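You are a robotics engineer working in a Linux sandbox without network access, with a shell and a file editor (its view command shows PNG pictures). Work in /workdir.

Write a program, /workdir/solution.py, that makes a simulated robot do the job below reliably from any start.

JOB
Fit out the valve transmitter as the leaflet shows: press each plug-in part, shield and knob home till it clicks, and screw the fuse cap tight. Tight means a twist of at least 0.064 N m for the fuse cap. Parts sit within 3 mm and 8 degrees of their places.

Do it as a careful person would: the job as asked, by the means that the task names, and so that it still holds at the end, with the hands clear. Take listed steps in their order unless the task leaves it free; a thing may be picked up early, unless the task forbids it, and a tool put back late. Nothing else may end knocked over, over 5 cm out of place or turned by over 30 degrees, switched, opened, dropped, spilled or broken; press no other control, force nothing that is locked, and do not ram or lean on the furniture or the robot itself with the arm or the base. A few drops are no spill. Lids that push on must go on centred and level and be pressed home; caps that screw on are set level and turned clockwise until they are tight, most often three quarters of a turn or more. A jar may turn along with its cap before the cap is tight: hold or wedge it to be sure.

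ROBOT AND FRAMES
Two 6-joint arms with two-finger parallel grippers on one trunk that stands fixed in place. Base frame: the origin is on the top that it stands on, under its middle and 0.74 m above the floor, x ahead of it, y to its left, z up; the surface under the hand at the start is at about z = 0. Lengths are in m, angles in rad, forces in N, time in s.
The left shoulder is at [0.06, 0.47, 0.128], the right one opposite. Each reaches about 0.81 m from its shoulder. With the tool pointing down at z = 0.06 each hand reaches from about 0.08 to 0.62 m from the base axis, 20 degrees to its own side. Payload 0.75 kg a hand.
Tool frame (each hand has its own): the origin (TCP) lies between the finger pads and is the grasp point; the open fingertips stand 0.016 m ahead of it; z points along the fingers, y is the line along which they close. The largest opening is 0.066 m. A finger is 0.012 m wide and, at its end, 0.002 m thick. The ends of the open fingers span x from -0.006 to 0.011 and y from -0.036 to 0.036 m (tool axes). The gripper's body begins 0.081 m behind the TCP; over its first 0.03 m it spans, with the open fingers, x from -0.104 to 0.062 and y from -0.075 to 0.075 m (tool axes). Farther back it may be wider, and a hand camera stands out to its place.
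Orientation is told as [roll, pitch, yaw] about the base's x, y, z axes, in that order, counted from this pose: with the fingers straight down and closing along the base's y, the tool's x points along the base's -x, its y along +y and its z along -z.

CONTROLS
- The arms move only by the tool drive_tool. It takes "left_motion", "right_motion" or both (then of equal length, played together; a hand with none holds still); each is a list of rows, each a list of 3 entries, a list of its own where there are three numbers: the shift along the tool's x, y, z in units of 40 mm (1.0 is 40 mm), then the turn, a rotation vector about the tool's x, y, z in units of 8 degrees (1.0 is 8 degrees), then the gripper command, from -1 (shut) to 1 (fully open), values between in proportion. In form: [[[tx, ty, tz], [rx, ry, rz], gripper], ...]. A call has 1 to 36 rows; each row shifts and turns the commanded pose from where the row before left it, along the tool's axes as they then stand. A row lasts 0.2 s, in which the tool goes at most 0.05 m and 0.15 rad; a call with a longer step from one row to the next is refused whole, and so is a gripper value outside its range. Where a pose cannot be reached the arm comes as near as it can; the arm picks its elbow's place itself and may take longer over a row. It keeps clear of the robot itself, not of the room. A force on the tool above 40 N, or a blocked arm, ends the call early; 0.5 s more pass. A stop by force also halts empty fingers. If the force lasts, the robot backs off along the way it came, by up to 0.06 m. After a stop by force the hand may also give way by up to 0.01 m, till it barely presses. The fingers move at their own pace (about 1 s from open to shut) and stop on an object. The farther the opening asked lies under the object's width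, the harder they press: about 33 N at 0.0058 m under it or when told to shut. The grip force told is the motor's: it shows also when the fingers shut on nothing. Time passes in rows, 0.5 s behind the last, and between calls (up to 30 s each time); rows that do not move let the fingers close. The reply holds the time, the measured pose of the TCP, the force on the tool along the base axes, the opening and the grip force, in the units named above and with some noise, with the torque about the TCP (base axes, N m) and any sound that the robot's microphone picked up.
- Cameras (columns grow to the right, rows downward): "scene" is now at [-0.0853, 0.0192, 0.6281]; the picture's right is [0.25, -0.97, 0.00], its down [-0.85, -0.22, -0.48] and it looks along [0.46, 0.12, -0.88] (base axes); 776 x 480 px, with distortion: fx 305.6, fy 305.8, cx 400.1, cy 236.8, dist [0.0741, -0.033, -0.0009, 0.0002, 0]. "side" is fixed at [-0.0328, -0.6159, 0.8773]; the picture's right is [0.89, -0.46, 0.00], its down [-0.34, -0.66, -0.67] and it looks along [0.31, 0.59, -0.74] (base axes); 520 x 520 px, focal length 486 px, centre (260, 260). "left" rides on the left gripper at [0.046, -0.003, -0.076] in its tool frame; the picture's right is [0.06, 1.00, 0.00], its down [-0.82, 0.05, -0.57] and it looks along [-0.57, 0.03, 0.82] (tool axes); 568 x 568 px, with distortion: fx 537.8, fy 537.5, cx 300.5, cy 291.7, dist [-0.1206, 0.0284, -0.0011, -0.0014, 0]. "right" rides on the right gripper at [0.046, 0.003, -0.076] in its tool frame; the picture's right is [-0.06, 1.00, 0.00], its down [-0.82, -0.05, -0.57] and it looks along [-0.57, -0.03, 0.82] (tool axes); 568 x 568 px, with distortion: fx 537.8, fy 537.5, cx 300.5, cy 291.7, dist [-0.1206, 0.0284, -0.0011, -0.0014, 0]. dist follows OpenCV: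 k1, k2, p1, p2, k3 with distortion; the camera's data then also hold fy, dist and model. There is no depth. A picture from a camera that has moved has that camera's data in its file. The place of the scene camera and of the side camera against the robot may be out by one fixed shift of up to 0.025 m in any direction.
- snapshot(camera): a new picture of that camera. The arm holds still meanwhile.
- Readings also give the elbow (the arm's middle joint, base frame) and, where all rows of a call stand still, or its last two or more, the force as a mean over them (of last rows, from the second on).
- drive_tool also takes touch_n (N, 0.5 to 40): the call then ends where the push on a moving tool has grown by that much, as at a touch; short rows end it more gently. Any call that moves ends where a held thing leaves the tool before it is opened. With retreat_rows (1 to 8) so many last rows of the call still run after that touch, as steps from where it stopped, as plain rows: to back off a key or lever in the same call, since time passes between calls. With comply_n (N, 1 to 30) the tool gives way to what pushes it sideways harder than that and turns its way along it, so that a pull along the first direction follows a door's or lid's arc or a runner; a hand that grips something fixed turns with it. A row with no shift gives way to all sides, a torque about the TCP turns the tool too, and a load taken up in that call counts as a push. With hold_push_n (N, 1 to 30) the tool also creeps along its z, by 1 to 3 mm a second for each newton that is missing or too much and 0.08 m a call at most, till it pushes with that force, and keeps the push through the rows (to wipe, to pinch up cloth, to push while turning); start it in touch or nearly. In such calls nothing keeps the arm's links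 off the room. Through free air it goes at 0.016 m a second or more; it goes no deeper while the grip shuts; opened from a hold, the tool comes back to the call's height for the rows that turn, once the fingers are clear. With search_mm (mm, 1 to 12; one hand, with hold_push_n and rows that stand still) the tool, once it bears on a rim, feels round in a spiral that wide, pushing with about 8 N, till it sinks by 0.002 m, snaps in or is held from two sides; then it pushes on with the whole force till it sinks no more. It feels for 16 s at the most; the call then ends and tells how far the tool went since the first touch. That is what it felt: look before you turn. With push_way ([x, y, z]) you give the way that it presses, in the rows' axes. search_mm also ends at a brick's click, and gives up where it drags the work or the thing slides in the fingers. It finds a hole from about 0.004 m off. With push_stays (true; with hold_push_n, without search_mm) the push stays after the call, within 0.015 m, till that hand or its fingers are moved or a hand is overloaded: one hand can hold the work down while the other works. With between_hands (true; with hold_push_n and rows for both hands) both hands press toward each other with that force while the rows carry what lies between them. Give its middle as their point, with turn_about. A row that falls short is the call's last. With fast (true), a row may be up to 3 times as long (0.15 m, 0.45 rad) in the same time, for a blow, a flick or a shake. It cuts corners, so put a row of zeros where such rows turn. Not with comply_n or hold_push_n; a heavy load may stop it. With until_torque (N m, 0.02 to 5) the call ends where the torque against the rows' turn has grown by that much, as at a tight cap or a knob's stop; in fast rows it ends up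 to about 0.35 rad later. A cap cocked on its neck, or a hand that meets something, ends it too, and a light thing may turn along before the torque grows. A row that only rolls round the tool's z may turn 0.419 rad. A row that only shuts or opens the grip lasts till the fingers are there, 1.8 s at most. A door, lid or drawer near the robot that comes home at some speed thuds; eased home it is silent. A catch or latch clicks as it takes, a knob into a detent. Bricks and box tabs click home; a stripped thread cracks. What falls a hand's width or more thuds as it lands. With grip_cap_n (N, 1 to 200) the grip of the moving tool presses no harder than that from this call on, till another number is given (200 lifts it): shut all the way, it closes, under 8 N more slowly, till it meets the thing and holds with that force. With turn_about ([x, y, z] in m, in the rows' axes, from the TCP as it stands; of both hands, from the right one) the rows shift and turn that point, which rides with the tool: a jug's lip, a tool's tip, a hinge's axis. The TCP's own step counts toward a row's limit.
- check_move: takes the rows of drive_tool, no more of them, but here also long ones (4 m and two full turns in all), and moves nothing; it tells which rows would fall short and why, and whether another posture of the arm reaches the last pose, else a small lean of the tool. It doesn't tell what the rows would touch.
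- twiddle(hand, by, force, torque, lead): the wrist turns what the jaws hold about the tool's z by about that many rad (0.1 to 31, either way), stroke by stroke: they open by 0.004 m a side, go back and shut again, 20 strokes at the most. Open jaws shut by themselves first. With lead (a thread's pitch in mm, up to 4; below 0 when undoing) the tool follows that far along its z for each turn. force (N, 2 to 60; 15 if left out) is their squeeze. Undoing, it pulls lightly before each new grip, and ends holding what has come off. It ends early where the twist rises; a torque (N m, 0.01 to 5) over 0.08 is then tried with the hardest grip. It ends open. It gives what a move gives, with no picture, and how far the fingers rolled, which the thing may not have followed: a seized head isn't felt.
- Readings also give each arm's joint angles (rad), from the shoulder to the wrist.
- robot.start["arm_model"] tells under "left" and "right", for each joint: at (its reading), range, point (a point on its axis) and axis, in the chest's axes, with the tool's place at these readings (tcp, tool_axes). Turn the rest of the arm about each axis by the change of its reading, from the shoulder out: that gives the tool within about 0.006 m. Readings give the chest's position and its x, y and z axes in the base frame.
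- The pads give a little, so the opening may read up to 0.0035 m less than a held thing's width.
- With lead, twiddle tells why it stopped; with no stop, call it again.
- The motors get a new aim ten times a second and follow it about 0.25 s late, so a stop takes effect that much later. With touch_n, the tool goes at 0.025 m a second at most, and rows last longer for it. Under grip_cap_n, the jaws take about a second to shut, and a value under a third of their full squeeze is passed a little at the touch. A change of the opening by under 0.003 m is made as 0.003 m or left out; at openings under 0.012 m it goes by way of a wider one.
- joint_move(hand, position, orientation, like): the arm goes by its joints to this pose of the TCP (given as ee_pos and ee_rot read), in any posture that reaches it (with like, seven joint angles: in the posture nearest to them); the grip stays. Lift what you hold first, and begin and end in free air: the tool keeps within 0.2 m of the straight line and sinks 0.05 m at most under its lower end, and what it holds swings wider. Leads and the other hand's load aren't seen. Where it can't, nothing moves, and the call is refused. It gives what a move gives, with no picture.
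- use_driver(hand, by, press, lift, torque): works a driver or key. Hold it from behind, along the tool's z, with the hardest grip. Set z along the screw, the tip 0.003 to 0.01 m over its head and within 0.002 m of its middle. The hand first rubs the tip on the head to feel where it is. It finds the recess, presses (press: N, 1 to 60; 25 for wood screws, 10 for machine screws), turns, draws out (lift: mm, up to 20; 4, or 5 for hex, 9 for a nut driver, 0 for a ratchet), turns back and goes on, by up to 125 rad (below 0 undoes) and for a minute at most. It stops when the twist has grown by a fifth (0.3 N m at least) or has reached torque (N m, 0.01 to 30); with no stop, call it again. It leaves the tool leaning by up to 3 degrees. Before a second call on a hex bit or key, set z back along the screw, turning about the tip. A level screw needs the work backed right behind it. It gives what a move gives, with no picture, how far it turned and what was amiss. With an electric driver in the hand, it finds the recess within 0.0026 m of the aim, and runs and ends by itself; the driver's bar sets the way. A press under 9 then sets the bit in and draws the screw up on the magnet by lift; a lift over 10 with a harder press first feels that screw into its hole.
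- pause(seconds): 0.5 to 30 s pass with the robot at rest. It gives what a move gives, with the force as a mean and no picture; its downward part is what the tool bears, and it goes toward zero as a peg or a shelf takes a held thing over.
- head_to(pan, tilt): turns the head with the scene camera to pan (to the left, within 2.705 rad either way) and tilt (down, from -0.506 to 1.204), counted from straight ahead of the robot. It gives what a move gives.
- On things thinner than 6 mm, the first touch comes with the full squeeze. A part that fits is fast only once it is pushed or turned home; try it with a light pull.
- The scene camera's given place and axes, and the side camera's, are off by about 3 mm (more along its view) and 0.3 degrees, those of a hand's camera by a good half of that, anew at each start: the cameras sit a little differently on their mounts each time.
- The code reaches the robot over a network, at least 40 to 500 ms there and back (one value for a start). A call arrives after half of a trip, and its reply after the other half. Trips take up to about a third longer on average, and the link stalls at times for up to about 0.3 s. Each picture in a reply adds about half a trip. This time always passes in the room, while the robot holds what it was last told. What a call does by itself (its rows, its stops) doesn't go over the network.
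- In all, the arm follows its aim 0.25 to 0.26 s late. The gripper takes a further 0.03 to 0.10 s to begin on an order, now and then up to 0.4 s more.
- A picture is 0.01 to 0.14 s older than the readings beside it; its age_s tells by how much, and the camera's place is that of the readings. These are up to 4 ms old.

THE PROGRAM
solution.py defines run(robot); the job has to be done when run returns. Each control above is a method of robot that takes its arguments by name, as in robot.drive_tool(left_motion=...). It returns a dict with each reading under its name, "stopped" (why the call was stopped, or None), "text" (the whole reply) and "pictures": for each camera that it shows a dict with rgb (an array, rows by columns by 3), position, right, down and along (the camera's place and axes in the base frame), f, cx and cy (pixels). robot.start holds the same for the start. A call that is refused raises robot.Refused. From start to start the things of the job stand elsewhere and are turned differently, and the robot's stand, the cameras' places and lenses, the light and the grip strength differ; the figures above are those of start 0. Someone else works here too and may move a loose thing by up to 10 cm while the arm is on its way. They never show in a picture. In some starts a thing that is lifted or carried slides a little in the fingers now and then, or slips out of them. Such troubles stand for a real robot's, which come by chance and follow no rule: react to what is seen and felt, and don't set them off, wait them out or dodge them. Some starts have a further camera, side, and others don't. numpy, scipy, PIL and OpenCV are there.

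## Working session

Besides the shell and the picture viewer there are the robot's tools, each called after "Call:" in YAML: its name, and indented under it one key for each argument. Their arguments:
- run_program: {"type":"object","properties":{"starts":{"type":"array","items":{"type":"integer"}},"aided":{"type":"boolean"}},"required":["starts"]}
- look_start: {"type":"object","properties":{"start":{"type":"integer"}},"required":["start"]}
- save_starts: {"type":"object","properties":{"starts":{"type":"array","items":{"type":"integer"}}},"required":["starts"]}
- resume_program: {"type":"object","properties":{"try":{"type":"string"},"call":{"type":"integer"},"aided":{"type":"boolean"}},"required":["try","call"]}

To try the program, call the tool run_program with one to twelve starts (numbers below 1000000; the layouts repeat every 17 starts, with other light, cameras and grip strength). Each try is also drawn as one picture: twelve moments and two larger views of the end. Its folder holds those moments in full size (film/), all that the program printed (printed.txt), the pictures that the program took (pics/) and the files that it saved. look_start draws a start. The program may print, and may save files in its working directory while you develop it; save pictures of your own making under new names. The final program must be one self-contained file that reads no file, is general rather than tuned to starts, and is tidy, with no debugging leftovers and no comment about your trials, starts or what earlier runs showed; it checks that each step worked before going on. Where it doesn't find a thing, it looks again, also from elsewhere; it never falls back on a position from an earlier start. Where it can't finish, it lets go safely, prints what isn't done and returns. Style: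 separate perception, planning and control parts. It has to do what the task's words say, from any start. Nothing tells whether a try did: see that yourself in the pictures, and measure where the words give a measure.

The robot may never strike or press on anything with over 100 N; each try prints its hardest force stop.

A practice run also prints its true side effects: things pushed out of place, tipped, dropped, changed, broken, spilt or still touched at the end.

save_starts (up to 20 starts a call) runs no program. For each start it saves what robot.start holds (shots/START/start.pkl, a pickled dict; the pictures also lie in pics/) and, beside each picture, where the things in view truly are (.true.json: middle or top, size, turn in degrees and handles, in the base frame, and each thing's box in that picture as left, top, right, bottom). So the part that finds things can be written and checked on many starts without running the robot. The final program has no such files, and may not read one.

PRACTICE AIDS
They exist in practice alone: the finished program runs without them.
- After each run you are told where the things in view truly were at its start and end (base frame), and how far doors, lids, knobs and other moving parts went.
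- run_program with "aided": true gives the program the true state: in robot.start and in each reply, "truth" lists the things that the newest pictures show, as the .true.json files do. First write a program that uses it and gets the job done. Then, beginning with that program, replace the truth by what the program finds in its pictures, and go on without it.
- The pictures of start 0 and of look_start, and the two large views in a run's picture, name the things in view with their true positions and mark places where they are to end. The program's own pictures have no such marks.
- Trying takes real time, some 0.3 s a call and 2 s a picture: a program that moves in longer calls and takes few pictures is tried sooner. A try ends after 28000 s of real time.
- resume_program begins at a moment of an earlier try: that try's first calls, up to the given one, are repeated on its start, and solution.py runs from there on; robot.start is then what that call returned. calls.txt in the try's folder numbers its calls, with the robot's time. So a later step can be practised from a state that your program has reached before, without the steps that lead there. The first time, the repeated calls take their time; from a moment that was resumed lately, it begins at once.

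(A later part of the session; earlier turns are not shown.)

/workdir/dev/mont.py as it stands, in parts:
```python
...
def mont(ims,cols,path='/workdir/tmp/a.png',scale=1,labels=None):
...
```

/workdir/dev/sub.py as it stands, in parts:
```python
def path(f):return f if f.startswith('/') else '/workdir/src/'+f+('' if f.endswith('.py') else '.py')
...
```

```bash
cd /workdir && grep -n -i "symmetr\|quarter\|is_square\|\.round\b" src/*.py | head -30; grep -h "relay" runs/0[2-5]*/out.txt 2>/dev/null | head -3; sed -n 1,400p src/u_handle.py
```

```text
src/f_vision.py:65:            cv2.fillPoly(mask, [self.pixels(np.c_[rim, np.ones(len(rim))]).round().astype(np.int32)], 1)
src/f_vision.py:174:    return np.round(np.arctan2(tangents[..., 1], tangents[..., 0]) / np.pi * 8).astype(int) % 8
src/f_vision.py:186:        cells = np.round(pixels / 2 - 0.25).astype(int)
src/i_detect.py:210:            self.edges.append((255 * edges / (weights + 0.25)).round().astype(np.uint8))
src/i_detect.py:234:        for image, (dx, dy) in zip(maps, np.round(offsets / CELL).astype(int)):
src/n_views.py:78:    eyes = np.unique(cameras[:, :3, 3].round(6), axis=0)
src/t_crew.py:129:        targets = np.unique(np.round(points[:, :2] / 0.08), axis=0) * 0.08
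src/w_job.py:94:            print("Not done: a part has come loose near %s and does not latch again." % arm.place_of_pop.round(2))
   way round relay [70.3 43. ] [0.7029443408457973, 0.4296542317634638]
search None 52 {} [('output valve', 'lying', 0.57), ('output valve', 'lying', 0.47), ('coil', 'lying', 0.63), ('shield', 'lying', 0.73), ('shield', 'lying', 0.73), ('relay', 'lying', 0.7), ('fuse cap', 'standing', 0.65), ('small valve', 'lying', 0.5), ('small valve', 'lying', 0.5), ('small valve', 'lying', 0.38), ('knob', 'standing', 0.74), ('knob', 'standing', 0.63), ('cooler', 'standing', 0.59), ('cooler', 'standing', 0.57), ('red crystal', 'lying', 0.52), ('yellow crystal', 'lying', 0.6), ('blue crystal', 'lying', 0.69), ('fuse', 'standing', 0.38), ('shield', 'lying', 0.71)]
search [ 0.5 -0.5  0.1] 5 {} [('shield', 'lying', 0.73), ('shield', 'lying', 0.73), ('relay', 'lying', 0.7), ('fuse cap', 'standing', 0.65), ('small valve', 'lying', 0.5), ('small valve', 'lying', 0.5), ('knob', 'standing', 0.74), ('knob', 'standing', 0.63), ('red crystal', 'lying', 0.52), ('yellow crystal', 'lying', 0.6), ('blue crystal', 'lying', 0.69), ('fuse', 'standing', 0.38), ('shield', 'lying', 0.71), ('small valve', 'lying', 0.42)]


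# ======================================================================
# Control: taking a part up and putting it down
# ======================================================================

LIGHT_GRIP, FULL_GRIP = 8, 200
FORCE_STEP, FIRM_FORCE, HOME_FORCE, PRESS_FORCE = 3, 15, 24, 36
# The push that a part gets at its rim. More would twist it in the fingers, or slew it against the valve that it covers.
RIM_FORCES = dict.fromkeys(KINDS, 6) | {"relay": 15, "shield": 3}
# How far under the rim a part counts as being in its socket. The relay meets its latch sooner than the others.
PAST_RIM = dict.fromkeys(KINDS, 0.003) | {"relay": 0.002}
GIVE = 0.4      # the share of a sideways miss that is left to the socket's guidance at each step
SWAY = 0.002
# Where to aim, try by try, while a part lands on its rim: along the way that it can slide in the fingers.
AIMS = np.array([0, 0, 2, -2, 4, -4]) * MM


def press_home(crew, planner, part):
    """Presses on top of a part that stands in its seat; says whether it clicked."""
    side, tool = planner.pressing(part) or (None, None)
    if side is None:
        return False
    arm, above = crew.arms[side], shift(z=0.025) @ tool
    crew.park(OTHER_SIDE[side])
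    crew.travel(side, arm.kinematics.joints(above))
    arm.open_to(PRESSES[part.kind.name][1] * MM)
    arm.relax()
    arm.go_straight(shift(z=0.007) @ tool, 0.15, True)
    arm.settle(shift(z=0.007) @ tool, np.array([0, 0, FINGER[0, 0]]))
    arm.go_straight(shift(z=0.001) @ tool, 0.11)
    trace("   press", side, tool[:3, :3] * 100)
    clicks, force, height = arm.clicks, 0, arm.miss(tool, np.zeros(3))[Z]
    while arm.clicks <= clicks and force <= PRESS_FORCE and height > -0.008:
        if arm.push(shift(z=height - 0.0015) @ tool, part.pose[:3, 3], force):
            break
        before, height = height, arm.miss(tool, np.zeros(3))[Z]
        trace("   press", force, arm.miss(tool, np.zeros(3)) * 1e3, np.array(arm.reply[side + "_force"]))
        force += 2 * FORCE_STEP * (before - height < 0.001)
    arm.ease_off()
    arm.go_straight(above, 0.25)
    return arm.clicks > clicks


def nudge_part(crew, planner, nudge):
    """Slides a part along the table and looks where it has got to."""
    arm, hover = crew.arms[nudge.side], lifted(nudge.tool, 0.012, nudge.is_pinch)
    planner.setbacks.append((nudge.side, nudge.tool))
    crew.park(OTHER_SIDE[nudge.side])
    arm.open_to(nudge.opening)
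    crew.travel(nudge.side, arm.kinematics.joints(lifted(nudge.tool, 0.03, nudge.is_pinch)))
    arm.relax()
    arm.go_straight(hover, 0.2, True)
    arm.settle(hover, tries=3)
    if is_near(arm.tool, hover, 0.004, 0.05):
        arm.go_straight(nudge.tool, 0.11)
    trace("   nudge", arm.miss(nudge.tool, np.zeros(3)) * 1e3, np.array(arm.reply[nudge.side + "_force"]))
    if is_near(arm.tool, nudge.tool, 0.005, 0.05):
        if nudge.is_pinch:
            arm.set_grip(0, grip_cap_n=LIGHT_GRIP)
        arm.go_straight(shift(*nudge.run) @ nudge.tool, 0.11)
        trace("   nudge", arm.miss(nudge.tool, np.zeros(3)) * 1e3, np.array(arm.reply[nudge.side + "_force"]), arm.opening * 1e3)
        share = arm.miss(nudge.tool, np.zeros(3))[:3] @ nudge.run / NUDGE_LENGTH ** 2 - 0.2 * (not nudge.is_pinch)
        nudge.part.pose = shift(*np.clip(share, 0, 1) * nudge.run) @ nudge.part.pose
        arm.open_to(nudge.opening)
    arm.go_straight(lifted(arm.tool, 0.03, nudge.is_pinch), 0.2)
    crew.examine(nudge.part)


class Handling:
    """Carries out one move."""

    def __init__(self, crew, planner, move):
        self.crew, self.bench, self.planner, self.move = crew, crew.bench, planner, move
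        self.side, self.arm, self.part, self.kind = move.side, crew.arms[move.side], move.part, move.part.kind
        self.hold, self.earlier_clicks = None, crew.unexplained_clicks()
        part = self.part
        # A flat part that has gone wrong on a fixture may lean in ways that do not show. On the table it lies true.
        self.is_askew = self.kind.is_flat and part.posture == "racked" and (part.certainty == 0 or part.pose[Z, Z] < 0.97)

    def carry_out(self):
        try:
            tool = self.find_grasp()
            if tool is not None:
                self.take(tool)
                self.deliver()
        except MISHAPS:
            self.back_out()
            raise

    def fail(self, tool, reason):
        self.planner.setbacks.append((self.side, tool))
        raise Trouble(reason % self.kind.name)

    def go(self, tool, load=NO_LOAD, without=()):
        self.crew.travel(self.side, self.arm.kinematics.joints(tool), load, without)

    def rise(self, height, pace=0.3):
        self.arm.go_straight(shift(z=height) @ self.arm.tool, pace)

    # ---- taking up

    def last_look(self, screens):
        """A picture of the part from just before the grasp, or else from elsewhere; in a list."""
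        move, expected = self.move, self.move.start.pose
        view = view_before_grasp(self.crew.space(self.side, (), 0.0), self.bench.calibration.mounts[self.side],
                                 expected @ move.grasp, move.start.rise, self.part.middle, move.start.opening)
        if view:
            posture, opening = view
            self.crew.park(OTHER_SIDE[self.side])
            self.arm.open_to(min(self.arm.opening, opening))
            try:
                self.crew.travel(self.side, posture)
            except Trouble:
                self.fail(expected @ move.grasp, "there is no way to the %s")
            self.arm.open_to(opening)
            picture = self.crew.snap(self.side)
            if len(edge_samples(picture, self.kind.outline, expected, screens)[0]) >= 25:
                return [picture]
        return self.crew.look_closely(self.part.middle, UP, screens)

    def find_grasp(self):
        """Gives the tool pose for the grasp, or None if the part is not as the plan took it to be."""
        move, part, expected = self.move, self.part, self.move.start.pose
        screens, part.pose = self.bench.screens_round(part), expected
        pictures = self.last_look(screens)
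        if not pictures:
            self.fail(expected @ move.grasp, "there is no view of the %s")
        pose, evidence = track(pictures[0], part, screens)
        score = likeness(self.kind, pictures, [pose], screens)
        trace("   before grasp", evidence, score, to_vector(inverse(expected) @ pose) * 1e3)
        trace("PIC", "pre", pictures, [(self.kind.outline, pose)])
        lengthways = abs((pose - expected)[:3, 3] @ expected[:3, Z])    # windings and plates can feign a shift this way
        is_clear = evidence > LEAST_EVIDENCE and score > LEAST_SCORE / 2 and lengthways < 0.003
        if self.kind.is_flat and part.posture == "racked" and not self.is_askew:
            if not (is_clear and evidence + score > 2 * LEAST_SCORE and is_near(expected, pose, 0.0035, 0.15)):
                return self.bench.lose(part, part.middle)
        if is_clear:
            part.pose = pose if part.posture == "racked" else slid_to(part, pose)
        if is_clear and part.posture == "lying" and part.certainty < 1:
            is_clear = right_way_round(part, pictures, screens)[1] > -0.08
        if not is_clear:
            self.crew.examine(part, pictures)
            if part not in self.bench.parts:
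                return None
            pose = pose if is_near(pose, part.pose, 0.0025, 0.05) else part.pose
        return pose @ move.grasp if is_near(expected @ move.grasp, pose @ move.grasp, 0.004, 0.09) else None

    def take(self, tool):
        arm, start = self.arm, self.move.start
        self.crew.park(OTHER_SIDE[self.side])
        above = start.raised(tool)
        arm.open_to(min(arm.opening, start.opening))
        try:
            if not is_near(arm.tool, above, 0.008, 0.15):
                self.go(above)
        except Trouble:
            self.fail(tool, "there is no way to the %s")
        arm.open_to(start.opening)
        arm.relax()
        for height, pace in ((max(start.rise - 0.009, 0.014), 0.3), (0.014, 0.2), (0.005, 0.15), (0.0, 0.1)):
            station = start.raised(tool, height)
            stopped = arm.go_straight(station, pace, height > 0.02)
            if height > 0.02:
                arm.settle(station, tolerance=0.0012, tries=3)
            if stopped or arm.miss(station, np.zeros(3))[Z] > 0.0035:
                arm.go_straight(above, 0.3)
                self.fail(tool, "the fingers do not get down to the %s")
        arm.settle(tool, tolerance=0.0013, tries=2)
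        before = arm.tool
        arm.set_grip(0, grip_cap_n=FULL_GRIP)
        trace("   shut", arm.opening * 1e3, self.move.width * 1e3, (before - tool)[:3, 3] * 1e3, (arm.tool - tool)[:3, 3] * 1e3)
        if not self.move.width - 0.0045 < arm.opening < self.move.width + 0.002:
            self.leave(above)
            if self.part.misses > (0 if self.part.posture == "racked" and self.kind.is_flat else 2):
                self.bench.write_off(self.part)
            self.fail(tool, "the fingers have missed the %s")
        guesses = [inverse(self.move.grasp @ inverse(tool) @ moment) for moment in (before, arm.tool)]
        picture = self.crew.snap(self.side)
        hold = Hold(self.kind, picture, arm.tool, guesses)
        trace("PIC", "ref", [picture], [(self.kind.outline, arm.tool @ hold.pose)])
        could_be_moved = self.part.posture != "racked" and not self.part.misses
        if could_be_moved and is_gripped_amiss(self.kind, picture, arm.tool, arm.tool @ hold.pose):
            self.leave(above)
            raise Trouble("the %s has been moved" % self.kind.name)
        self.hold, self.part.seat = hold, None
        if start.way[:2].any():
            self.rise(0.006, 0.15)
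        arm.go_straight(above, 0.25)
        self.check_hold()

    def leave(self, above):
        """Goes back up from a grasp that has failed."""
        self.arm.set_grip(self.move.start.opening)
        self.arm.go_straight(above, 0.3)
        self.part.misses += 1

    @property
    def held_pose(self):
        return self.arm.tool @ self.hold.pose

    def is_holding(self):
        return self.hold is not None and self.arm.opening > self.move.width - 0.0055

    def has_clicked(self):
        return self.crew.unexplained_clicks() > self.earlier_clicks

    def has_loosened_another(self):
        return self.crew.unexplained_clicks() < self.earlier_clicks

    def check_hold(self, was_pushed=False):
        """Sees how the part sits in the fingers now; gives the picture."""
        if not self.is_holding():
            raise Trouble("the %s has slipped out of the fingers" % self.kind.name)
        picture = self.crew.snap(self.side)
        self.hold.follow(picture, self.arm.tool, was_pushed)
        trace("PIC", "held", [picture], [(self.kind.outline, self.held_pose)])
        return picture

    # ---- putting down

    def tool_over(self, pose, height):
        return shift(z=height) @ pose @ inverse(self.hold.pose)

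    def height_over(self, pose):
        return self.held_pose[Z, 3] - pose[Z, 3]

    def head_for(self, places):
        """Plans anew, for the best of the places that the present hold suits, or else for the table."""
        grasp = inverse(self.hold.pose)
        move = self.planner.redirect(self.move, grasp, places) or self.planner.way_to_table(self.move, grasp)
        if move is None:
            raise Trouble("there is nowhere to put the %s" % self.kind.name)
        self.move = move

    def bring_over(self, was_pushed=False):
        """Carries the part to above its place; gives the picture taken there."""
        picture = None
        for _ in range(5):
            if not is_near(self.move.grasp, inverse(self.hold.pose), 0.003, 0.07):
                trace("   ADAPT", to_vector(inverse(self.move.grasp) @ inverse(self.hold.pose)) * 1e3)
                planned = self.move
                # It stays upright in a rack only if it is set down true, which cannot be counted on after a slide.
                self.head_for([] if planned.place.posture == "racked" else [planned.place])
                if planned.place.seat and not self.move.place.seat:
                    self.planner.setbacks.append((self.side, planned.end.pose @ planned.grasp))
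            elif picture:
                return picture
            end, lift = self.move.end.pose, self.move.place.lift
            try:
                self.go(self.tool_over(end, lift + 0.016 if lift else LEAST_RISE),
                        part_balls(self.kind, self.hold.pose), [self.part])
            except Trouble:
                if self.is_holding():
                    self.fail(self.tool_over(end, 0), "the %s does not get to its place")
            picture = self.check_hold(was_pushed and picture is None)
        raise Trouble("the %s keeps sliding in the fingers" % self.kind.name)

    def deliver(self):
        misses, outcome = 0, None
        if self.is_askew:
            self.head_for([])
        while misses < len(AIMS):
            picture = self.bring_over(outcome is not None)
            place, target = self.move.place, self.move.end.pose
            self.arm.relax()
            if not place.lift:
                return self.set_down(target)
            aside = AIMS[misses] * unit(np.cross(self.arm.tool[:3, Y], UP))
            aim = shift(*aside) @ self.chassis_error(picture) @ target
            outcome = self.lower_in(aim, place, self.rim_force(misses))
            trace("   OUTCOME", outcome, target[:3, 3] * 1e3)
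            if outcome == "home":
                return self.let_go(target, place.posture, place.seat)
            if outcome == "silent":
                self.part.misfits[place.seat] += 1
                others = self.planner.seats_for(self.part)
                if place.seat in others:
                    return self.press_in(target, place.seat)
                self.hold.pose = inverse(self.arm.tool) @ shift(z=-min(self.height_over(target), 0)) @ self.held_pose
                self.head_for([self.planner.seat_place(seat) for seat in others])
            self.rise(place.lift + 0.016 - self.height_over(target), 0.2)
            if outcome == "astray" or self.has_loosened_another():
                break
            misses = {"blocked": misses + 1, "stopped short": misses + 3, "silent": 0}[outcome]
        self.part.certainty = 0
        self.fail(self.tool_over(self.move.end.pose, 0), "the %s does not go in")

    def rim_force(self, misses):
        """The most push for a part that does not seem to be past its rim, after so many tries."""
        if self.kind.name == "small valve" and misses == 1:
            return FIRM_FORCE + FORCE_STEP      # it can slide in the fingers unseen, and so be at its latch already
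        return RIM_FORCES[self.kind.name] + FORCE_STEP * (misses > 0)

    def chassis_error(self, picture):
        """By how much the chassis shows away from where it is thought to be, round the place."""
        screens = [(part.kind.outline, part.pose) for part in self.bench.parts if part.seat]
        screens.append((self.kind.outline, self.held_pose))
        chassis, target = self.bench.chassis, self.move.end.pose
        fit = fit_outline(picture, CHASSIS_OUTLINE, chassis, [0.0007] * 3 + [0.002] * 3, (3, 2, 1.5, 1), screens)
        error = (fit.pose @ inverse(chassis) @ target - target)[:2, 3]
        trace("   chassis", error * 1e3, fit.agreement, fit.count)
        sound = self.move.place.seat and fit.count > 100 and fit.agreement > 0.6 and np.linalg.norm(error) < 0.002
        return shift(*error) if sound else np.eye(4)

    def set_down(self, target):
        for height, pace in ((0.02, 0.3), (0.008, 0.2), (0.0, 0.1)):
            stopped = self.arm.go_straight(self.tool_over(target, height), pace, height > 0.01)
            if stopped or self.height_over(target) > max(height + 0.004, 0.007):
                self.rise(LEAST_RISE - height)
                self.fail(self.tool_over(target, 0), "something is under the %s")
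        miss = (self.held_pose - target)[:2, 3]
        resting = shift(*miss, -target[Z, 3] + resting_pose(self.kind, self.move.place.posture)[Z, 3]) @ target
        self.arm.ease_off()
        self.let_go(resting, self.move.place.posture)
        if self.is_askew or self.part.posture == "leaning":
            self.bench.lose(self.part, self.part.middle)

    def lower_to_rim(self, target, rim, lift):
        """Brings the part down to just over the rim that it has to pass; says whether it got there."""
        for height in np.linspace(rim, lift, int((lift - rim) / 0.011) + 1)[::-1] + 0.003:
            tool = self.tool_over(target, height)
            if self.arm.go_straight(tool, 0.15, True) or self.height_over(target) > height + 0.007:
                return False
            self.arm.settle(tool, self.hold.pose[:3, 3], tries=5 if height < rim + 0.004 else 1)
            if self.height_over(target) > height + 0.004:
                return False
        trace("   hover", to_vector(inverse(target) @ self.held_pose) * 1e3)
        return True

    def sway(self, target, force):
        """Draws a part that bears on its rim towards each corner in turn, the likeliest first, until it sinks."""
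        height, miss = self.height_over(target), (self.held_pose - target)[:3, 3]
        corners = np.array([(1, 1, 0), (1, -1, 0), (-1, -1, 0), (-1, 1, 0)]) @ target[:3, :3].T
        for corner in np.roll(corners, -(corners @ miss).argmin(), axis=0):
            tool = self.tool_over(shift(*SWAY * corner) @ target, height - 0.0015)
            stopped = self.arm.push(tool, target[:3, 3], force, sideways=corner)
            trace("   sway", force, to_vector(inverse(target) @ self.held_pose) * 1e3, np.array(self.arm.reply[self.side + "_force"]))
            if stopped or self.height_over(target) < height - 0.002:
                return

    def lower_in(self, target, place, rim_force):
        """Lowers the part into its socket or hole, and pushes if it is to click.

        The outcome is "home"; "stopped short" of the rim; "blocked" at it; "silent": down, but without its click;
        or "astray": the hand has gone past the seat's depth without meeting it.
        """
        arm, seat = self.arm, place.seat
        rim = seat.depth if seat else place.lift - self.kind.pins * MM
        if not self.lower_to_rim(target, rim, place.lift):
            return "stopped short"
        clicks = bool(seat and seat.clicks)
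        enough, home_force = 0.0015, HOME_FORCE + FORCE_STEP * self.part.misfits[seat]
        if self.kind.name == "cooler":
            # It is let go as soon as it is on its valve, which a hand leaning on it would lever out of its socket.
            enough, rim_force = rim - 0.0035, 0
        force, height, is_down, aim = 0, self.height_over(target), False, target
        while force <= (home_force if is_down else rim_force) and height > (-0.012 if clicks else enough):
            if force == 0 and height > enough + 0.001 * clicks + 0.0005:
                step = 0.006 if height > rim else 0.009
                arm.go_straight(self.tool_over(aim, max(height - step, enough - 0.0015 * (not clicks))), 0.11)
            else:
                arm.push(self.tool_over(aim, height - 0.0015), aim[:3, 3], force)
                if seat and self.kind.is_flat and not is_down and height - self.height_over(target) < 0.001:
                    self.sway(target, force)
            before, height = height, self.height_over(target)
            trace("   sink", force, to_vector(inverse(target) @ self.held_pose) * 1e3, np.array(arm.reply[self.side + "_force"]))
            slides = force > FIRM_FORCE and before - height > 0.0015 and height < -0.001
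            is_down = clicks and height < rim - PAST_RIM[self.kind.name]
            if slides or not self.is_holding() or is_down and self.has_clicked() or clicks and self.has_loosened_another():
                break
            force += FORCE_STEP * (before - height < 0.001)
            if height < rim:
                aim = shift(*GIVE * (self.held_pose - aim)[:2, 3]) @ aim
        arm.ease_off()
        if self.has_clicked() if clicks else height < enough + 0.001:
            return "home"
        if not is_down or self.has_loosened_another():
            return "blocked"
        return "silent" if force >= FIRM_FORCE else "astray"

    def press_in(self, pose, seat):
        """Leaves the part in its seat and presses on its top, which takes more force than a grip can pass on."""
        self.let_go(pose, "racked", seat)
        if self.has_clicked() or press_home(self.crew, self.planner, self.part):
            self.part.posture = "fitted"
        else:
            self.part.certainty = 0

    def let_go(self, pose, posture, seat=None):
        self.arm.set_grip(self.move.end.opening)
        self.hold = None
        self.part.pose, self.part.posture, self.part.seat = pose, posture, seat
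        self.rise(self.move.end.rise)
        trace("   let go")

    def back_out(self):
        """After trouble: puts down what the hand still holds, or notes where it was lost."""
        if self.hold is None:
            return
```

```bash
cd /workdir && cat src/w_job.py
```

```text
# ======================================================================
# The job
# ======================================================================

MOST_MOVES = 24
MOST_LOOKS, MOST_SEARCHES = 4, 2


class Job:
    def __init__(self, robot):
        self.crew = Crew(robot)
        self.bench = self.crew.bench
        self.planner = Planner(self.bench)

    def survey(self):
        self.crew.find_fixtures()
        self.crew.search(earlier=self.crew.calibrate())

    def find(self, name):
        """Makes sure that the parts gone missing are found again, and that one of a kind is at hand."""
        bench = self.bench
        for searches in itertools.count():
            for _ in range(MOST_LOOKS):
                if bench.last_seen:
                    kind, point = bench.last_seen.pop()
                    self.crew.search(point)
                    self.crew.search_fixtures(kind, point)
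            bench.last_seen.clear()
            if any(part.kind.name == name for part in bench.loose_parts()):
                return
            if searches == MOST_SEARCHES:
                raise Trouble("no %s is to be found" % name)
            self.crew.search()
            bench.phantoms.clear()
            if searches:
                self.crew.search_fixtures(KINDS[name])

    def fit_one(self, name):
        """Brings a part of a kind to a seat, moving it or others about as it takes."""
        searches = 0
        for _ in range(MOST_MOVES):
            self.find(name)
            for part in self.bench.loose_parts():
                if part.kind.name == name and part.certainty < 0.2 and part.posture != "racked":
                    self.crew.examine(part)
            if self.bench.last_seen:
                continue
            move = self.planner.next_move()
            if move is None:
                trace("NO MOVE")
                searches += 1
                if searches > MOST_SEARCHES:
                    break
                self.planner.setbacks.clear()
                self.crew.search()
                continue
            try:
                if isinstance(move, Nudge):
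                    trace("DRAG", move.part.kind.name, move.side, move.run * 1e3, move.tool[:3] * 100)
                    nudge_part(self.crew, self.planner, move)
                else:
                    trace("MOVE", move)
                    Handling(self.crew, self.planner, move).carry_out()
            except MISHAPS as trouble:
                print("Trying again: %s." % trouble)
                trace("TROUBLE", repr(trouble) if isinstance(trouble, ValueError) else trouble)
            self.refasten(self.crew.arms[move.side])
            part = move.part
            if part.posture == "fitted":
                if self.secure(part):
                    return part
                part.posture = "racked"
        raise Trouble("the %s could not be fitted" % name)

    def secure(self, part):
        """Sees to it that a part which has no latch to be heard is in place for good; says whether it is."""
        if part.kind.name == "fuse cap":
            return tighten_cap(self.crew, part)
        return part.seat.clicks or self.crew.is_seated(part)

    def refasten(self, arm):
        """Presses the parts home again round where an arm has been heard to knock one loose."""
        fitted = [part for part in self.bench.parts if part.posture == "fitted" and part.kind.name in PRESSES]
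        topmost = {(part.seat.x, part.seat.y): part for part in sorted(fitted, key=lambda part: part.top[Z])}
        suspects = sorted(topmost.values(), key=lambda part: np.linalg.norm((part.top - arm.place_of_pop)[:2]))[:4]
        for part in suspects:
            if self.crew.unexplained_clicks() < 0:
                trace("REFASTEN", part.kind.name)
                with suppress(Trouble):
                    press_home(self.crew, self.planner, part)
        if self.crew.unexplained_clicks() < 0:
            print("Not done: a part has come loose near %s and does not latch again." % arm.place_of_pop.round(2))
        arm.clicks -= self.crew.unexplained_clicks()

    def fit_all(self):
        open_seats = self.planner.open_seats
        while open_seats:
            trace("STEP", self)
            open_seats.remove(self.fit_one(open_seats[0].kind).seat)

    def stand_down(self):
        for side in SIDES:
            try:
                self.crew.park(side)
            except Trouble as trouble:
                print("Stopped: %s." % trouble)


def run(robot):
    job = Job(robot)
    try:
        job.survey()
        job.fit_all()
    except (*MISHAPS, robot.Refused) as trouble:
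        print("Stopped: %s." % trouble)
        print("Not done: " + ", ".join(seat.kind for seat in job.planner.open_seats))
    job.stand_down()
```

```bash
cd /workdir && ls runs/058_start375/pics | wc -l; ls runs/058_start375/pics | sed -n '1,6p'; awk '$2>1380 && $2<2050 && /snapshot/' runs/058_start375/calls.txt | awk '{printf "%s@%s ", $1,$2}'; echo; cat dev/mont.py; cat dev/pics.py | head -30; grep -n "is_flat\|def turns\|symm\|np.pi / 2\|is_round" src/*.py | head -40
```

```text
462
000_left.json
000_left.png
000_right.json
000_right.png
000_scene.json
000_scene.png
646@1411.7 659@1434.3 661@1437.1 663@1442.8 674@1465.8 683@1478.5 685@1481.2 688@1494.0 690@1497.1 724@1563.9 726@1577.8 729@1598.3 739@1626.9 742@1651.9 744@1672.6 746@1685.9 761@1732.3 764@1744.5 772@1755.9 774@1758.5 777@1781.1 783@1794.0 789@1806.5 791@1810.8 805@1838.7 807@1842.3 809@1848.2 811@1851.2 813@1857.1 815@1861.8 817@1872.2 826@1884.7 828@1887.5 831@1899.3 866@1968.6 874@1980.1 876@1982.7 879@1996.7 881@1999.8 891@2021.9 893@2026.5 895@2038.9 
import cv2,numpy as np
def mont(ims,cols,path='/workdir/tmp/a.png',scale=1,labels=None):
    out=[]
    for i,im in enumerate(ims):
        im=np.ascontiguousarray(im[...,::-1])
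        if scale!=1: im=cv2.resize(im,None,fx=scale,fy=scale,interpolation=cv2.INTER_AREA if scale<1 else cv2.INTER_CUBIC)
        cv2.putText(im,str(labels[i] if labels is not None else i),(4,16),0,0.55,(0,255,255),1,cv2.LINE_AA);out.append(im)
    H=max(o.shape[0] for o in out);W=max(o.shape[1] for o in out)
    out=[cv2.copyMakeBorder(o,0,H-o.shape[0],0,W-o.shape[1],0) for o in out]
    while len(out)%cols: out.append(np.zeros_like(out[0]))
    cv2.imwrite(path,np.vstack([np.hstack(out[i:i+cols]) for i in range(0,len(out),cols)]))
def scatter(sets,xl,yl,size=500,step=0.05):
    im=np.full((size,size,3),255,'u1');f=lambda x,y:(int((x-xl[0])/(xl[1]-xl[0])*size),int(size-(y-yl[0])/(yl[1]-yl[0])*size))
    for v in np.arange(np.ceil(xl[0]/step),xl[1]/step)*step:cv2.line(im,f(v,yl[0]),f(v,yl[1]),(200,200,200) if abs(v)>1e-9 else (0,0,0));cv2.putText(im,'%g'%round(v,4),f(v,yl[0]),0,0.3,(0,0,0))
    for v in np.arange(np.ceil(yl[0]/step),yl[1]/step)*step:cv2.line(im,f(xl[0],v),f(xl[1],v),(200,200,200) if abs(v)>1e-9 else (0,0,0));cv2.putText(im,'%g'%round(v,4),f(xl[0],v),0,0.3,(0,0,0))
    for X,Y,c,r in sets:
        for x,y in zip(X,Y):cv2.circle(im,f(x,y),r,c,-1)
    return im
import pickle,glob,sys,json,numpy as np,cv2
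sys.path.insert(0,'/workdir/dev')
import lib
def records(run):
    f=open('/workdir/runs/%s/pics.pkl'%run,'rb');out=[]
    while True:
        try:out.append(pickle.load(f))
        except EOFError:break
    return out
_F={}
def files(run):
    if run not in _F:
        d='/workdir/runs/%s/'%run
        calls=[int(l.split()[0]) for l in open(d+'calls.txt') if 'snapshot' in l]
        F=sorted((f for f in glob.glob(d+'pics/*.png') if '/000_' not in f),key=lambda f:int(f.split('/')[-1].split('_')[0]))
        _F[run]=dict(zip(calls,F))
    return _F[run]
def picture(run,m):
    if m['n'] not in files(run):return None
    p=object.__new__(lib.Picture)
    p.rgb=cv2.imread(files(run)[m['n']])[...,::-1].copy()
    p.side,p.read_q,p.opening,p.pose,p.lens,p.distortion,p.table,p.n=m['side'],m['read_q'],m['opening'],m['pose'],m['lens'],m['dist'],m['table'],m['n']
    p.size=np.array(p.rgb.shape[1::-1]);p._tones=None;p.blocked=np.zeros(p.rgb.shape[:2],bool)
    p.mount=mount(run,m['side']);p.block_fingers(p.mount)
    return p
_M={}
def state(run):
    if run not in _M:
        d=pickle.load(open(sorted(glob.glob('/workdir/runs/%s/state*.pkl'%run))[0],'rb'))
        c=lib.Calibration(d['mounts'],d['first']);c.adopt(d['numbers']);_M[run]=(c,d)
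src/a_geometry.py:102:    def __init__(self, pose, half, is_round=False, padding=0.0):
src/a_geometry.py:103:        self.pose, self.half, self.is_round, self.padding = pose, np.array(half, float), is_round, padding
src/a_geometry.py:118:        if self.is_round:
src/b_robot.py:32:        fore = upper @ shift(*ELBOW) @ spin(Y, q[..., 2] - np.pi / 2)
src/b_robot.py:34:        return upper, fore, wrist @ shift(x=HAND) @ spin(Y, np.pi / 2)
src/b_robot.py:50:            shoulder = np.pi / 2 - np.arctan2(wrist[..., Z], out) - at_shoulder - slant
src/b_robot.py:52:            rest = inverse(spin(Z, waist) @ spin(Y, shoulder + elbow - np.pi / 2)) @ tool @ spin(Y, -np.pi / 2)
src/e_parts.py:57:    is_round: bool
src/e_parts.py:68:    def is_flat(self):
src/e_parts.py:137:        return shift(-kind.height / 2 * MM, 0, kind.half[X] * MM) @ spin(Y, np.pi / 2)
src/e_parts.py:138:    return shift(-kind.height / 2 * MM, 0, kind.half[Y] * MM) @ spin(Y, np.pi / 2) @ spin(Z, np.pi / 2)
src/e_parts.py:154:    if not kind.is_round:
src/e_parts.py:162:    radius = (kind.half[X] if kind.is_round else np.hypot(*kind.half) * 0.9) * MM
src/e_parts.py:189:        return self.middle + 0.006 * UP * (self.kind.is_flat and self.posture == "racked")
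src/i_detect.py:20:    return carry.T @ np.diag(np.asarray(spread, float) ** -2) @ carry + np.diag([0] * 5 + [1e8 * kind.is_round])
src/i_detect.py:154:    for turn in [0] if part.kind.is_round and part.is_upright else np.arange(-32, 33, 4) * DEG:
src/i_detect.py:258:        turns = [0.0] if upright > 0.99 and kind.is_round else np.arange(0, 360, 6 if kind.height > 55 else 10) * DEG
src/i_detect.py:351:    holes = RACK_HOLES[kind.name] if kind.is_flat else ()
src/i_detect.py:366:    rolls = [0] if kind.half[X] == kind.half[Y] else [0, np.pi / 2]
src/j_hold.py:16:    return tool @ shift(z=0.007) @ spin(X, np.pi / 2)
src/j_hold.py:22:    if kind.is_round:
src/o_grasps.py:38:    touch = (np.abs(pads[..., X]) < (1.0 if kind.is_round else across - 1)) & (pads[..., Z] > bottom) & (pads[..., Z] < top)
src/o_grasps.py:63:            rows += [(spin(Z, way * np.pi / 2) @ poses[i], width * MM, costs[i] + 0.1 * off_axis[i],
src/o_grasps.py:119:    count = (48 if finely else 24) if kind.is_round else 4 if kind.half[X] == kind.half[Y] else 2
src/p_routes.py:98:                turns = [0] if kind.is_round else np.arange(0, 360 / len(like_turns(kind)), 15) * DEG
src/p_routes.py:164:        if move.part.kind.is_flat:
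src/u_handle.py:79:        self.is_askew = self.kind.is_flat and part.posture == "racked" and (part.certainty == 0 or part.pose[Z, Z] < 0.97)
src/u_handle.py:135:        if self.kind.is_flat and part.posture == "racked" and not self.is_askew:
src/u_handle.py:175:            if self.part.misses > (0 if self.part.posture == "racked" and self.kind.is_flat else 2):
src/u_handle.py:364:                if seat and self.kind.is_flat and not is_down and height - self.height_over(target) < 0.001:
```

```bash
cd /workdir && cat > tmp/v58.py <<'E'
import sys,glob,cv2
sys.path.insert(0,'dev')
from mont import mont
run=sys.argv[1];cols=int(sys.argv[2]);sc=float(sys.argv[3]);ns=[int(a) for a in sys.argv[4:]]
d='/workdir/runs/%s/'%run
calls=[int(l.split()[0]) for l in open(d+'calls.txt') if 'snapshot' in l]
F=sorted((f for f in glob.glob(d+'pics/*.png') if '/000_' not in f),key=lambda f:int(f.split('/')[-1].split('_')[0]))
print(len(calls),len(F))
M=dict(zip(calls,F))
mont([cv2.imread(M[n])[...,::-1] for n in ns],cols,scale=sc,labels=ns)
E
python tmp/v58.py 058_start375 5 0.55 724 726 729 739 742 744 746 761 764 772 774 777 783 789 791 805 807 826 828 831; sed -n 720,832p runs/058_start375/calls.txt | awk '{printf "%s:%s:%s ", $1,$2,substr($4,1,1)}'
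```

```text
227 227
720:1544.7:d 721:1546.5:d 722:1562.4:d 723:1563.8:d 724:1563.9:s 725:1577.7:d 726:1577.8:s 727:1596.4:d 728:1598.2:d 729:1598.3:s 730:1600.0:d 731:1601.1:j 732:1603.1:d 733:1604.9:d 734:1606.7:d 735:1608.6:d 736:1610.8:d 737:1625.8:d 738:1626.8:d 739:1626.9:s 740:1649.0:d 741:1651.8:d 742:1651.9:s 743:1672.5:d 744:1672.6:s 745:1685.8:d 746:1685.9:s 747:1687.5:d 748:1693.0:d 749:1693.8:j 750:1695.6:d 751:1697.5:d 752:1699.5:d 753:1701.3:d 754:1702.7:d 755:1704.2:d 756:1705.6:d 757:1707.0:d 758:1709.2:d 759:1731.0:d 760:1732.2:d 761:1732.3:s 762:1742.7:d 763:1744.3:d 764:1744.5:s 765:1745.8:j 766:1747.6:d 767:1749.5:d 768:1751.3:d 769:1753.1:d 770:1754.5:d 771:1755.8:d 772:1755.9:s 773:1758.4:d 774:1758.5:s 775:1778.0:d 776:1781.0:d 777:1781.1:s 778:1784.1:d 779:1785.9:d 780:1788.0:d 781:1790.2:d 782:1793.9:d 783:1794.0:s 784:1797.2:d 785:1799.0:d 786:1801.0:d 787:1803.3:d 788:1806.4:d 789:1806.5:s 790:1810.7:d 791:1810.8:s 792:1814.2:d 793:1816.0:d 794:1818.0:d 795:1819.9:d 796:1821.7:d 797:1823.6:d 798:1825.4:d 799:1827.2:d 800:1828.6:d 801:1829.6:d 802:1831.5:d 803:1837.3:d 804:1838.5:d 805:1838.7:s 806:1842.2:d 807:1842.3:s 808:1848.1:d 809:1848.2:s 810:1851.2:d 811:1851.2:s 812:1856.9:d 813:1857.1:s 814:1861.7:d 815:1861.8:s 816:1872.0:d 817:1872.2:s 818:1873.9:d 819:1874.9:j 820:1876.7:d 821:1878.1:d 822:1879.9:d 823:1881.8:d 824:1883.6:d 825:1884.6:d 826:1884.7:s 827:1887.4:d 828:1887.5:s 829:1897.6:d 830:1899.2:d 831:1899.3:s 832:1901.6:j 
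```

View /workdir/tmp/a.png

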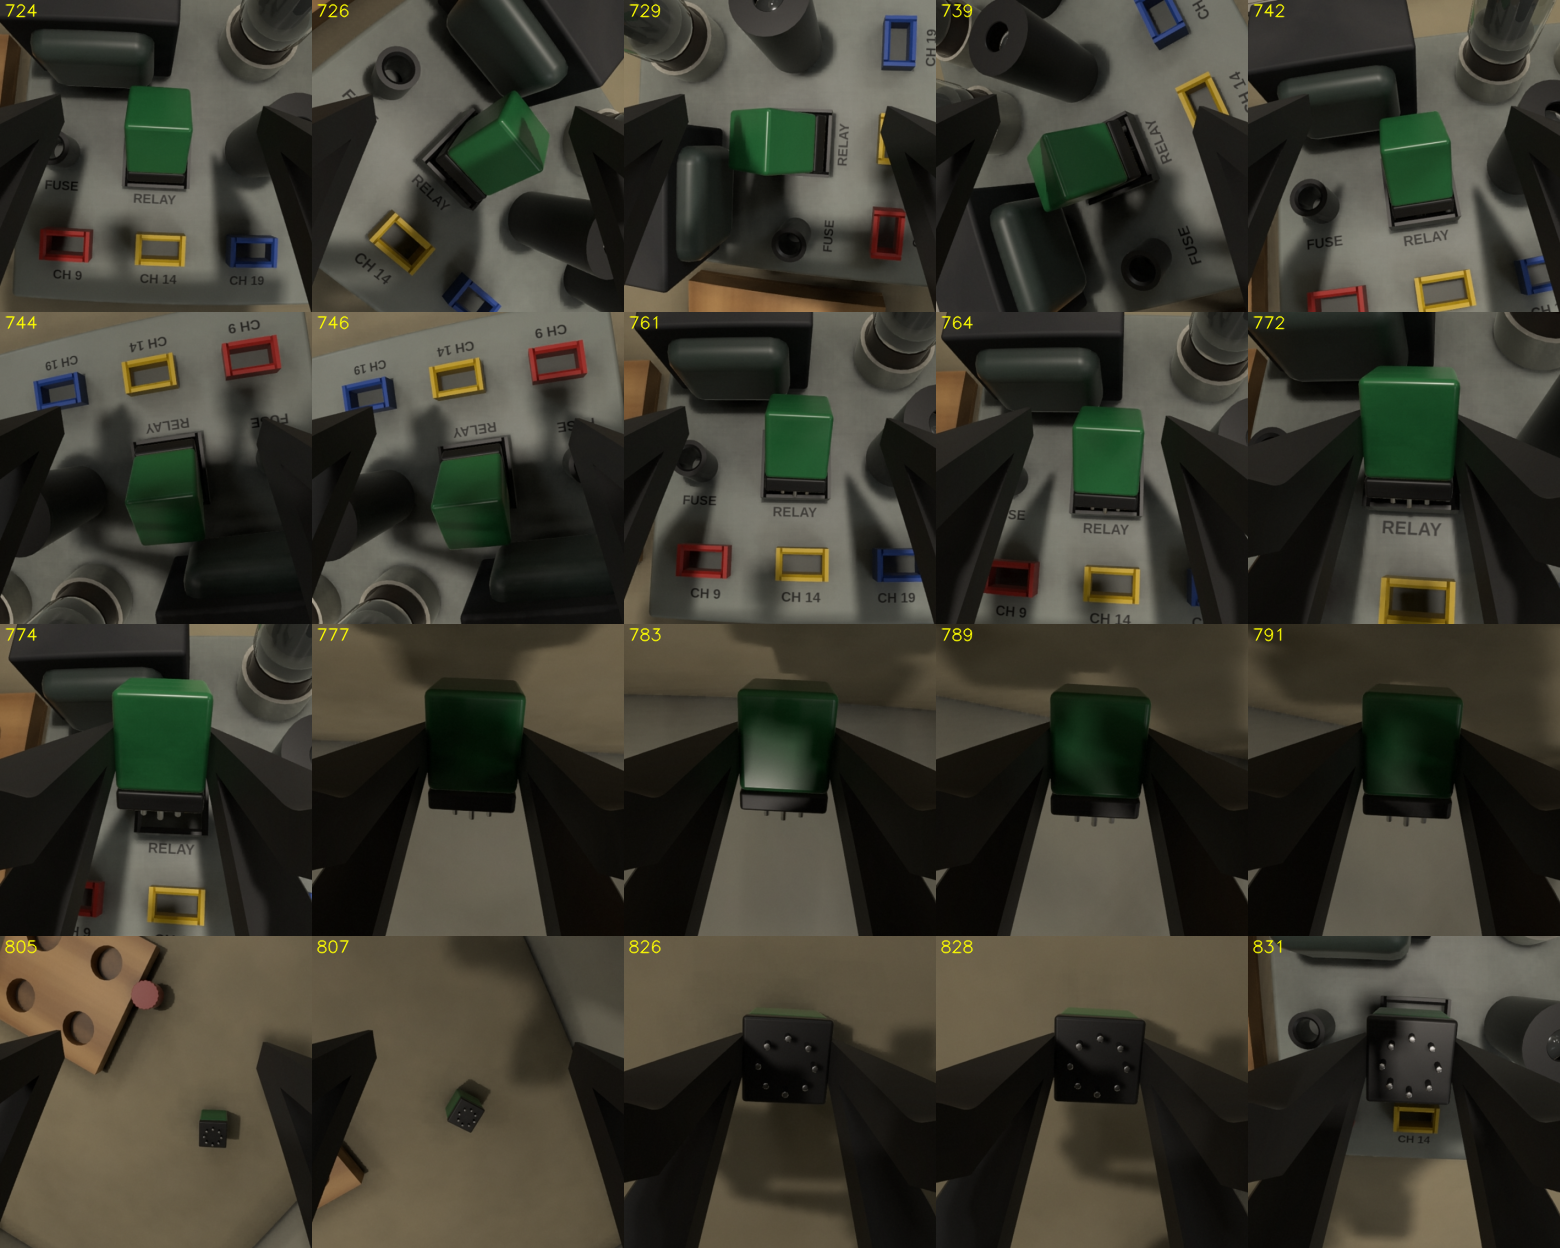

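```bash
cd /workdir && python tmp/v58.py 058_start375 5 0.55 646 659 661 663 674 683 685 688 690 724 831 866 874 876 879 881 891 893 895 $(awk '$1>895 && /snapshot/{print $1; exit}' runs/058_start375/calls.txt); sed -n '688,724p;829,900p' runs/058_start375/calls.txt | awk '{printf "%s:%s:%s ", $1,$2,substr($4,1,1)}'; sed -n 400,440p src/u_handle.py
```

```text
227 227
688:1494.0:s 689:1497.0:d 690:1497.1:s 691:1498.8:j 692:1501.1:d 693:1502.9:d 694:1504.5:d 695:1505.7:d 696:1506.9:d 697:1508.1:d 698:1509.3:d 699:1510.6:d 700:1511.8:d 701:1513.0:d 702:1514.2:d 703:1515.5:d 704:1516.9:d 705:1517.9:d 706:1520.2:d 707:1527.9:d 708:1529.1:d 709:1530.0:j 710:1532.2:d 711:1534.0:d 712:1535.2:d 713:1536.4:d 714:1537.6:d 715:1538.8:d 716:1540.1:d 717:1541.3:d 718:1542.5:d 719:1543.3:j 720:1544.7:d 721:1546.5:d 722:1562.4:d 723:1563.8:d 724:1563.9:s 829:1897.6:d 830:1899.2:d 831:1899.3:s 832:1901.6:j 833:1904.0:d 834:1905.8:d 835:1907.0:d 836:1908.2:d 837:1909.4:d 838:1910.6:d 839:1911.8:d 840:1913.1:d 841:1914.3:d 842:1915.5:d 843:1916.7:d 844:1917.9:d 845:1919.1:d 846:1920.5:d 847:1921.6:d 848:1923.8:d 849:1931.3:d 850:1932.5:d 851:1933.3:j 852:1935.4:d 853:1937.2:d 854:1938.4:d 855:1939.6:d 856:1940.9:d 857:1942.1:d 858:1943.3:d 859:1944.5:d 860:1945.7:d 861:1946.5:j 862:1947.9:d 863:1949.9:d 864:1967.1:d 865:1968.5:d 866:1968.6:s 867:1970.2:d 868:1971.0:j 869:1972.8:d 870:1974.8:d 871:1976.7:d 872:1978.5:d 873:1980.0:d 874:1980.1:s 875:1982.6:d 876:1982.7:s 877:1992.8:d 878:1996.6:d 879:1996.7:s 880:1999.7:d 881:1999.8:s 882:2002.1:j 883:2003.9:d 884:2005.7:d 885:2007.8:d 886:2009.2:d 887:2010.2:d 888:2012.4:d 889:2020.6:d 890:2021.8:d 891:2021.9:s 892:2026.4:d 893:2026.5:s 894:2038.8:d 895:2038.9:s 896:2040.8:d 897:2041.6:j 898:2043.3:d 899:2045.3:d 900:2047.1:d             return
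        for _ in range(3):
            if not self.is_holding():
                break
            try:
                self.head_for([])
                self.bring_over()
                return self.set_down(self.move.end.pose)
            except Trouble:
                continue
        for _ in range(6 if self.is_holding() else 0):
            lower = shift(z=-0.007) @ self.arm.tool
            if self.arm.go_straight(lower, 0.11) or self.arm.miss(lower, np.zeros(3))[Z] > 0.005:
                break
        self.arm.ease_off()
        self.bench.lose(self.part, self.arm.tool[:3, 3])
        self.arm.set_grip(self.move.width + 0.008)
        self.rise(0.02)
```

View /workdir/tmp/a.png

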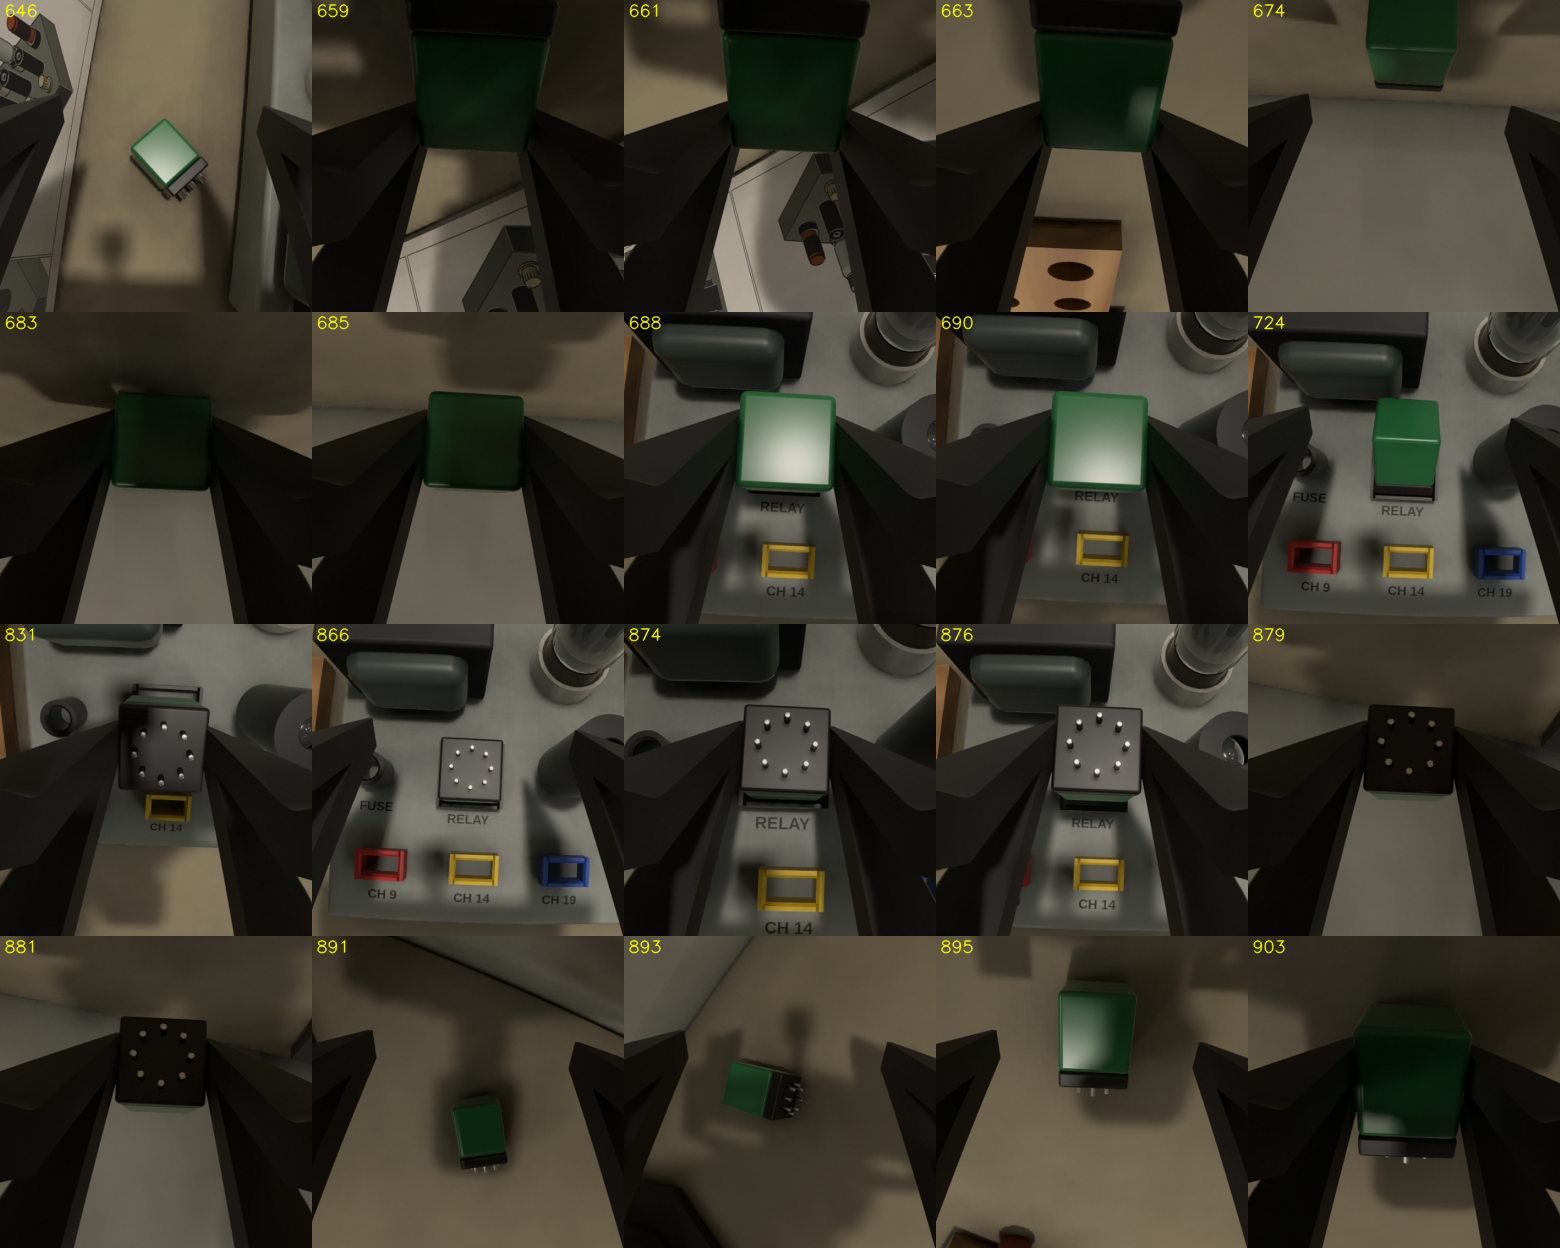

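```bash
cd /workdir; cmp solution.py tmp/final_c.py && echo final
```

```text
final
```

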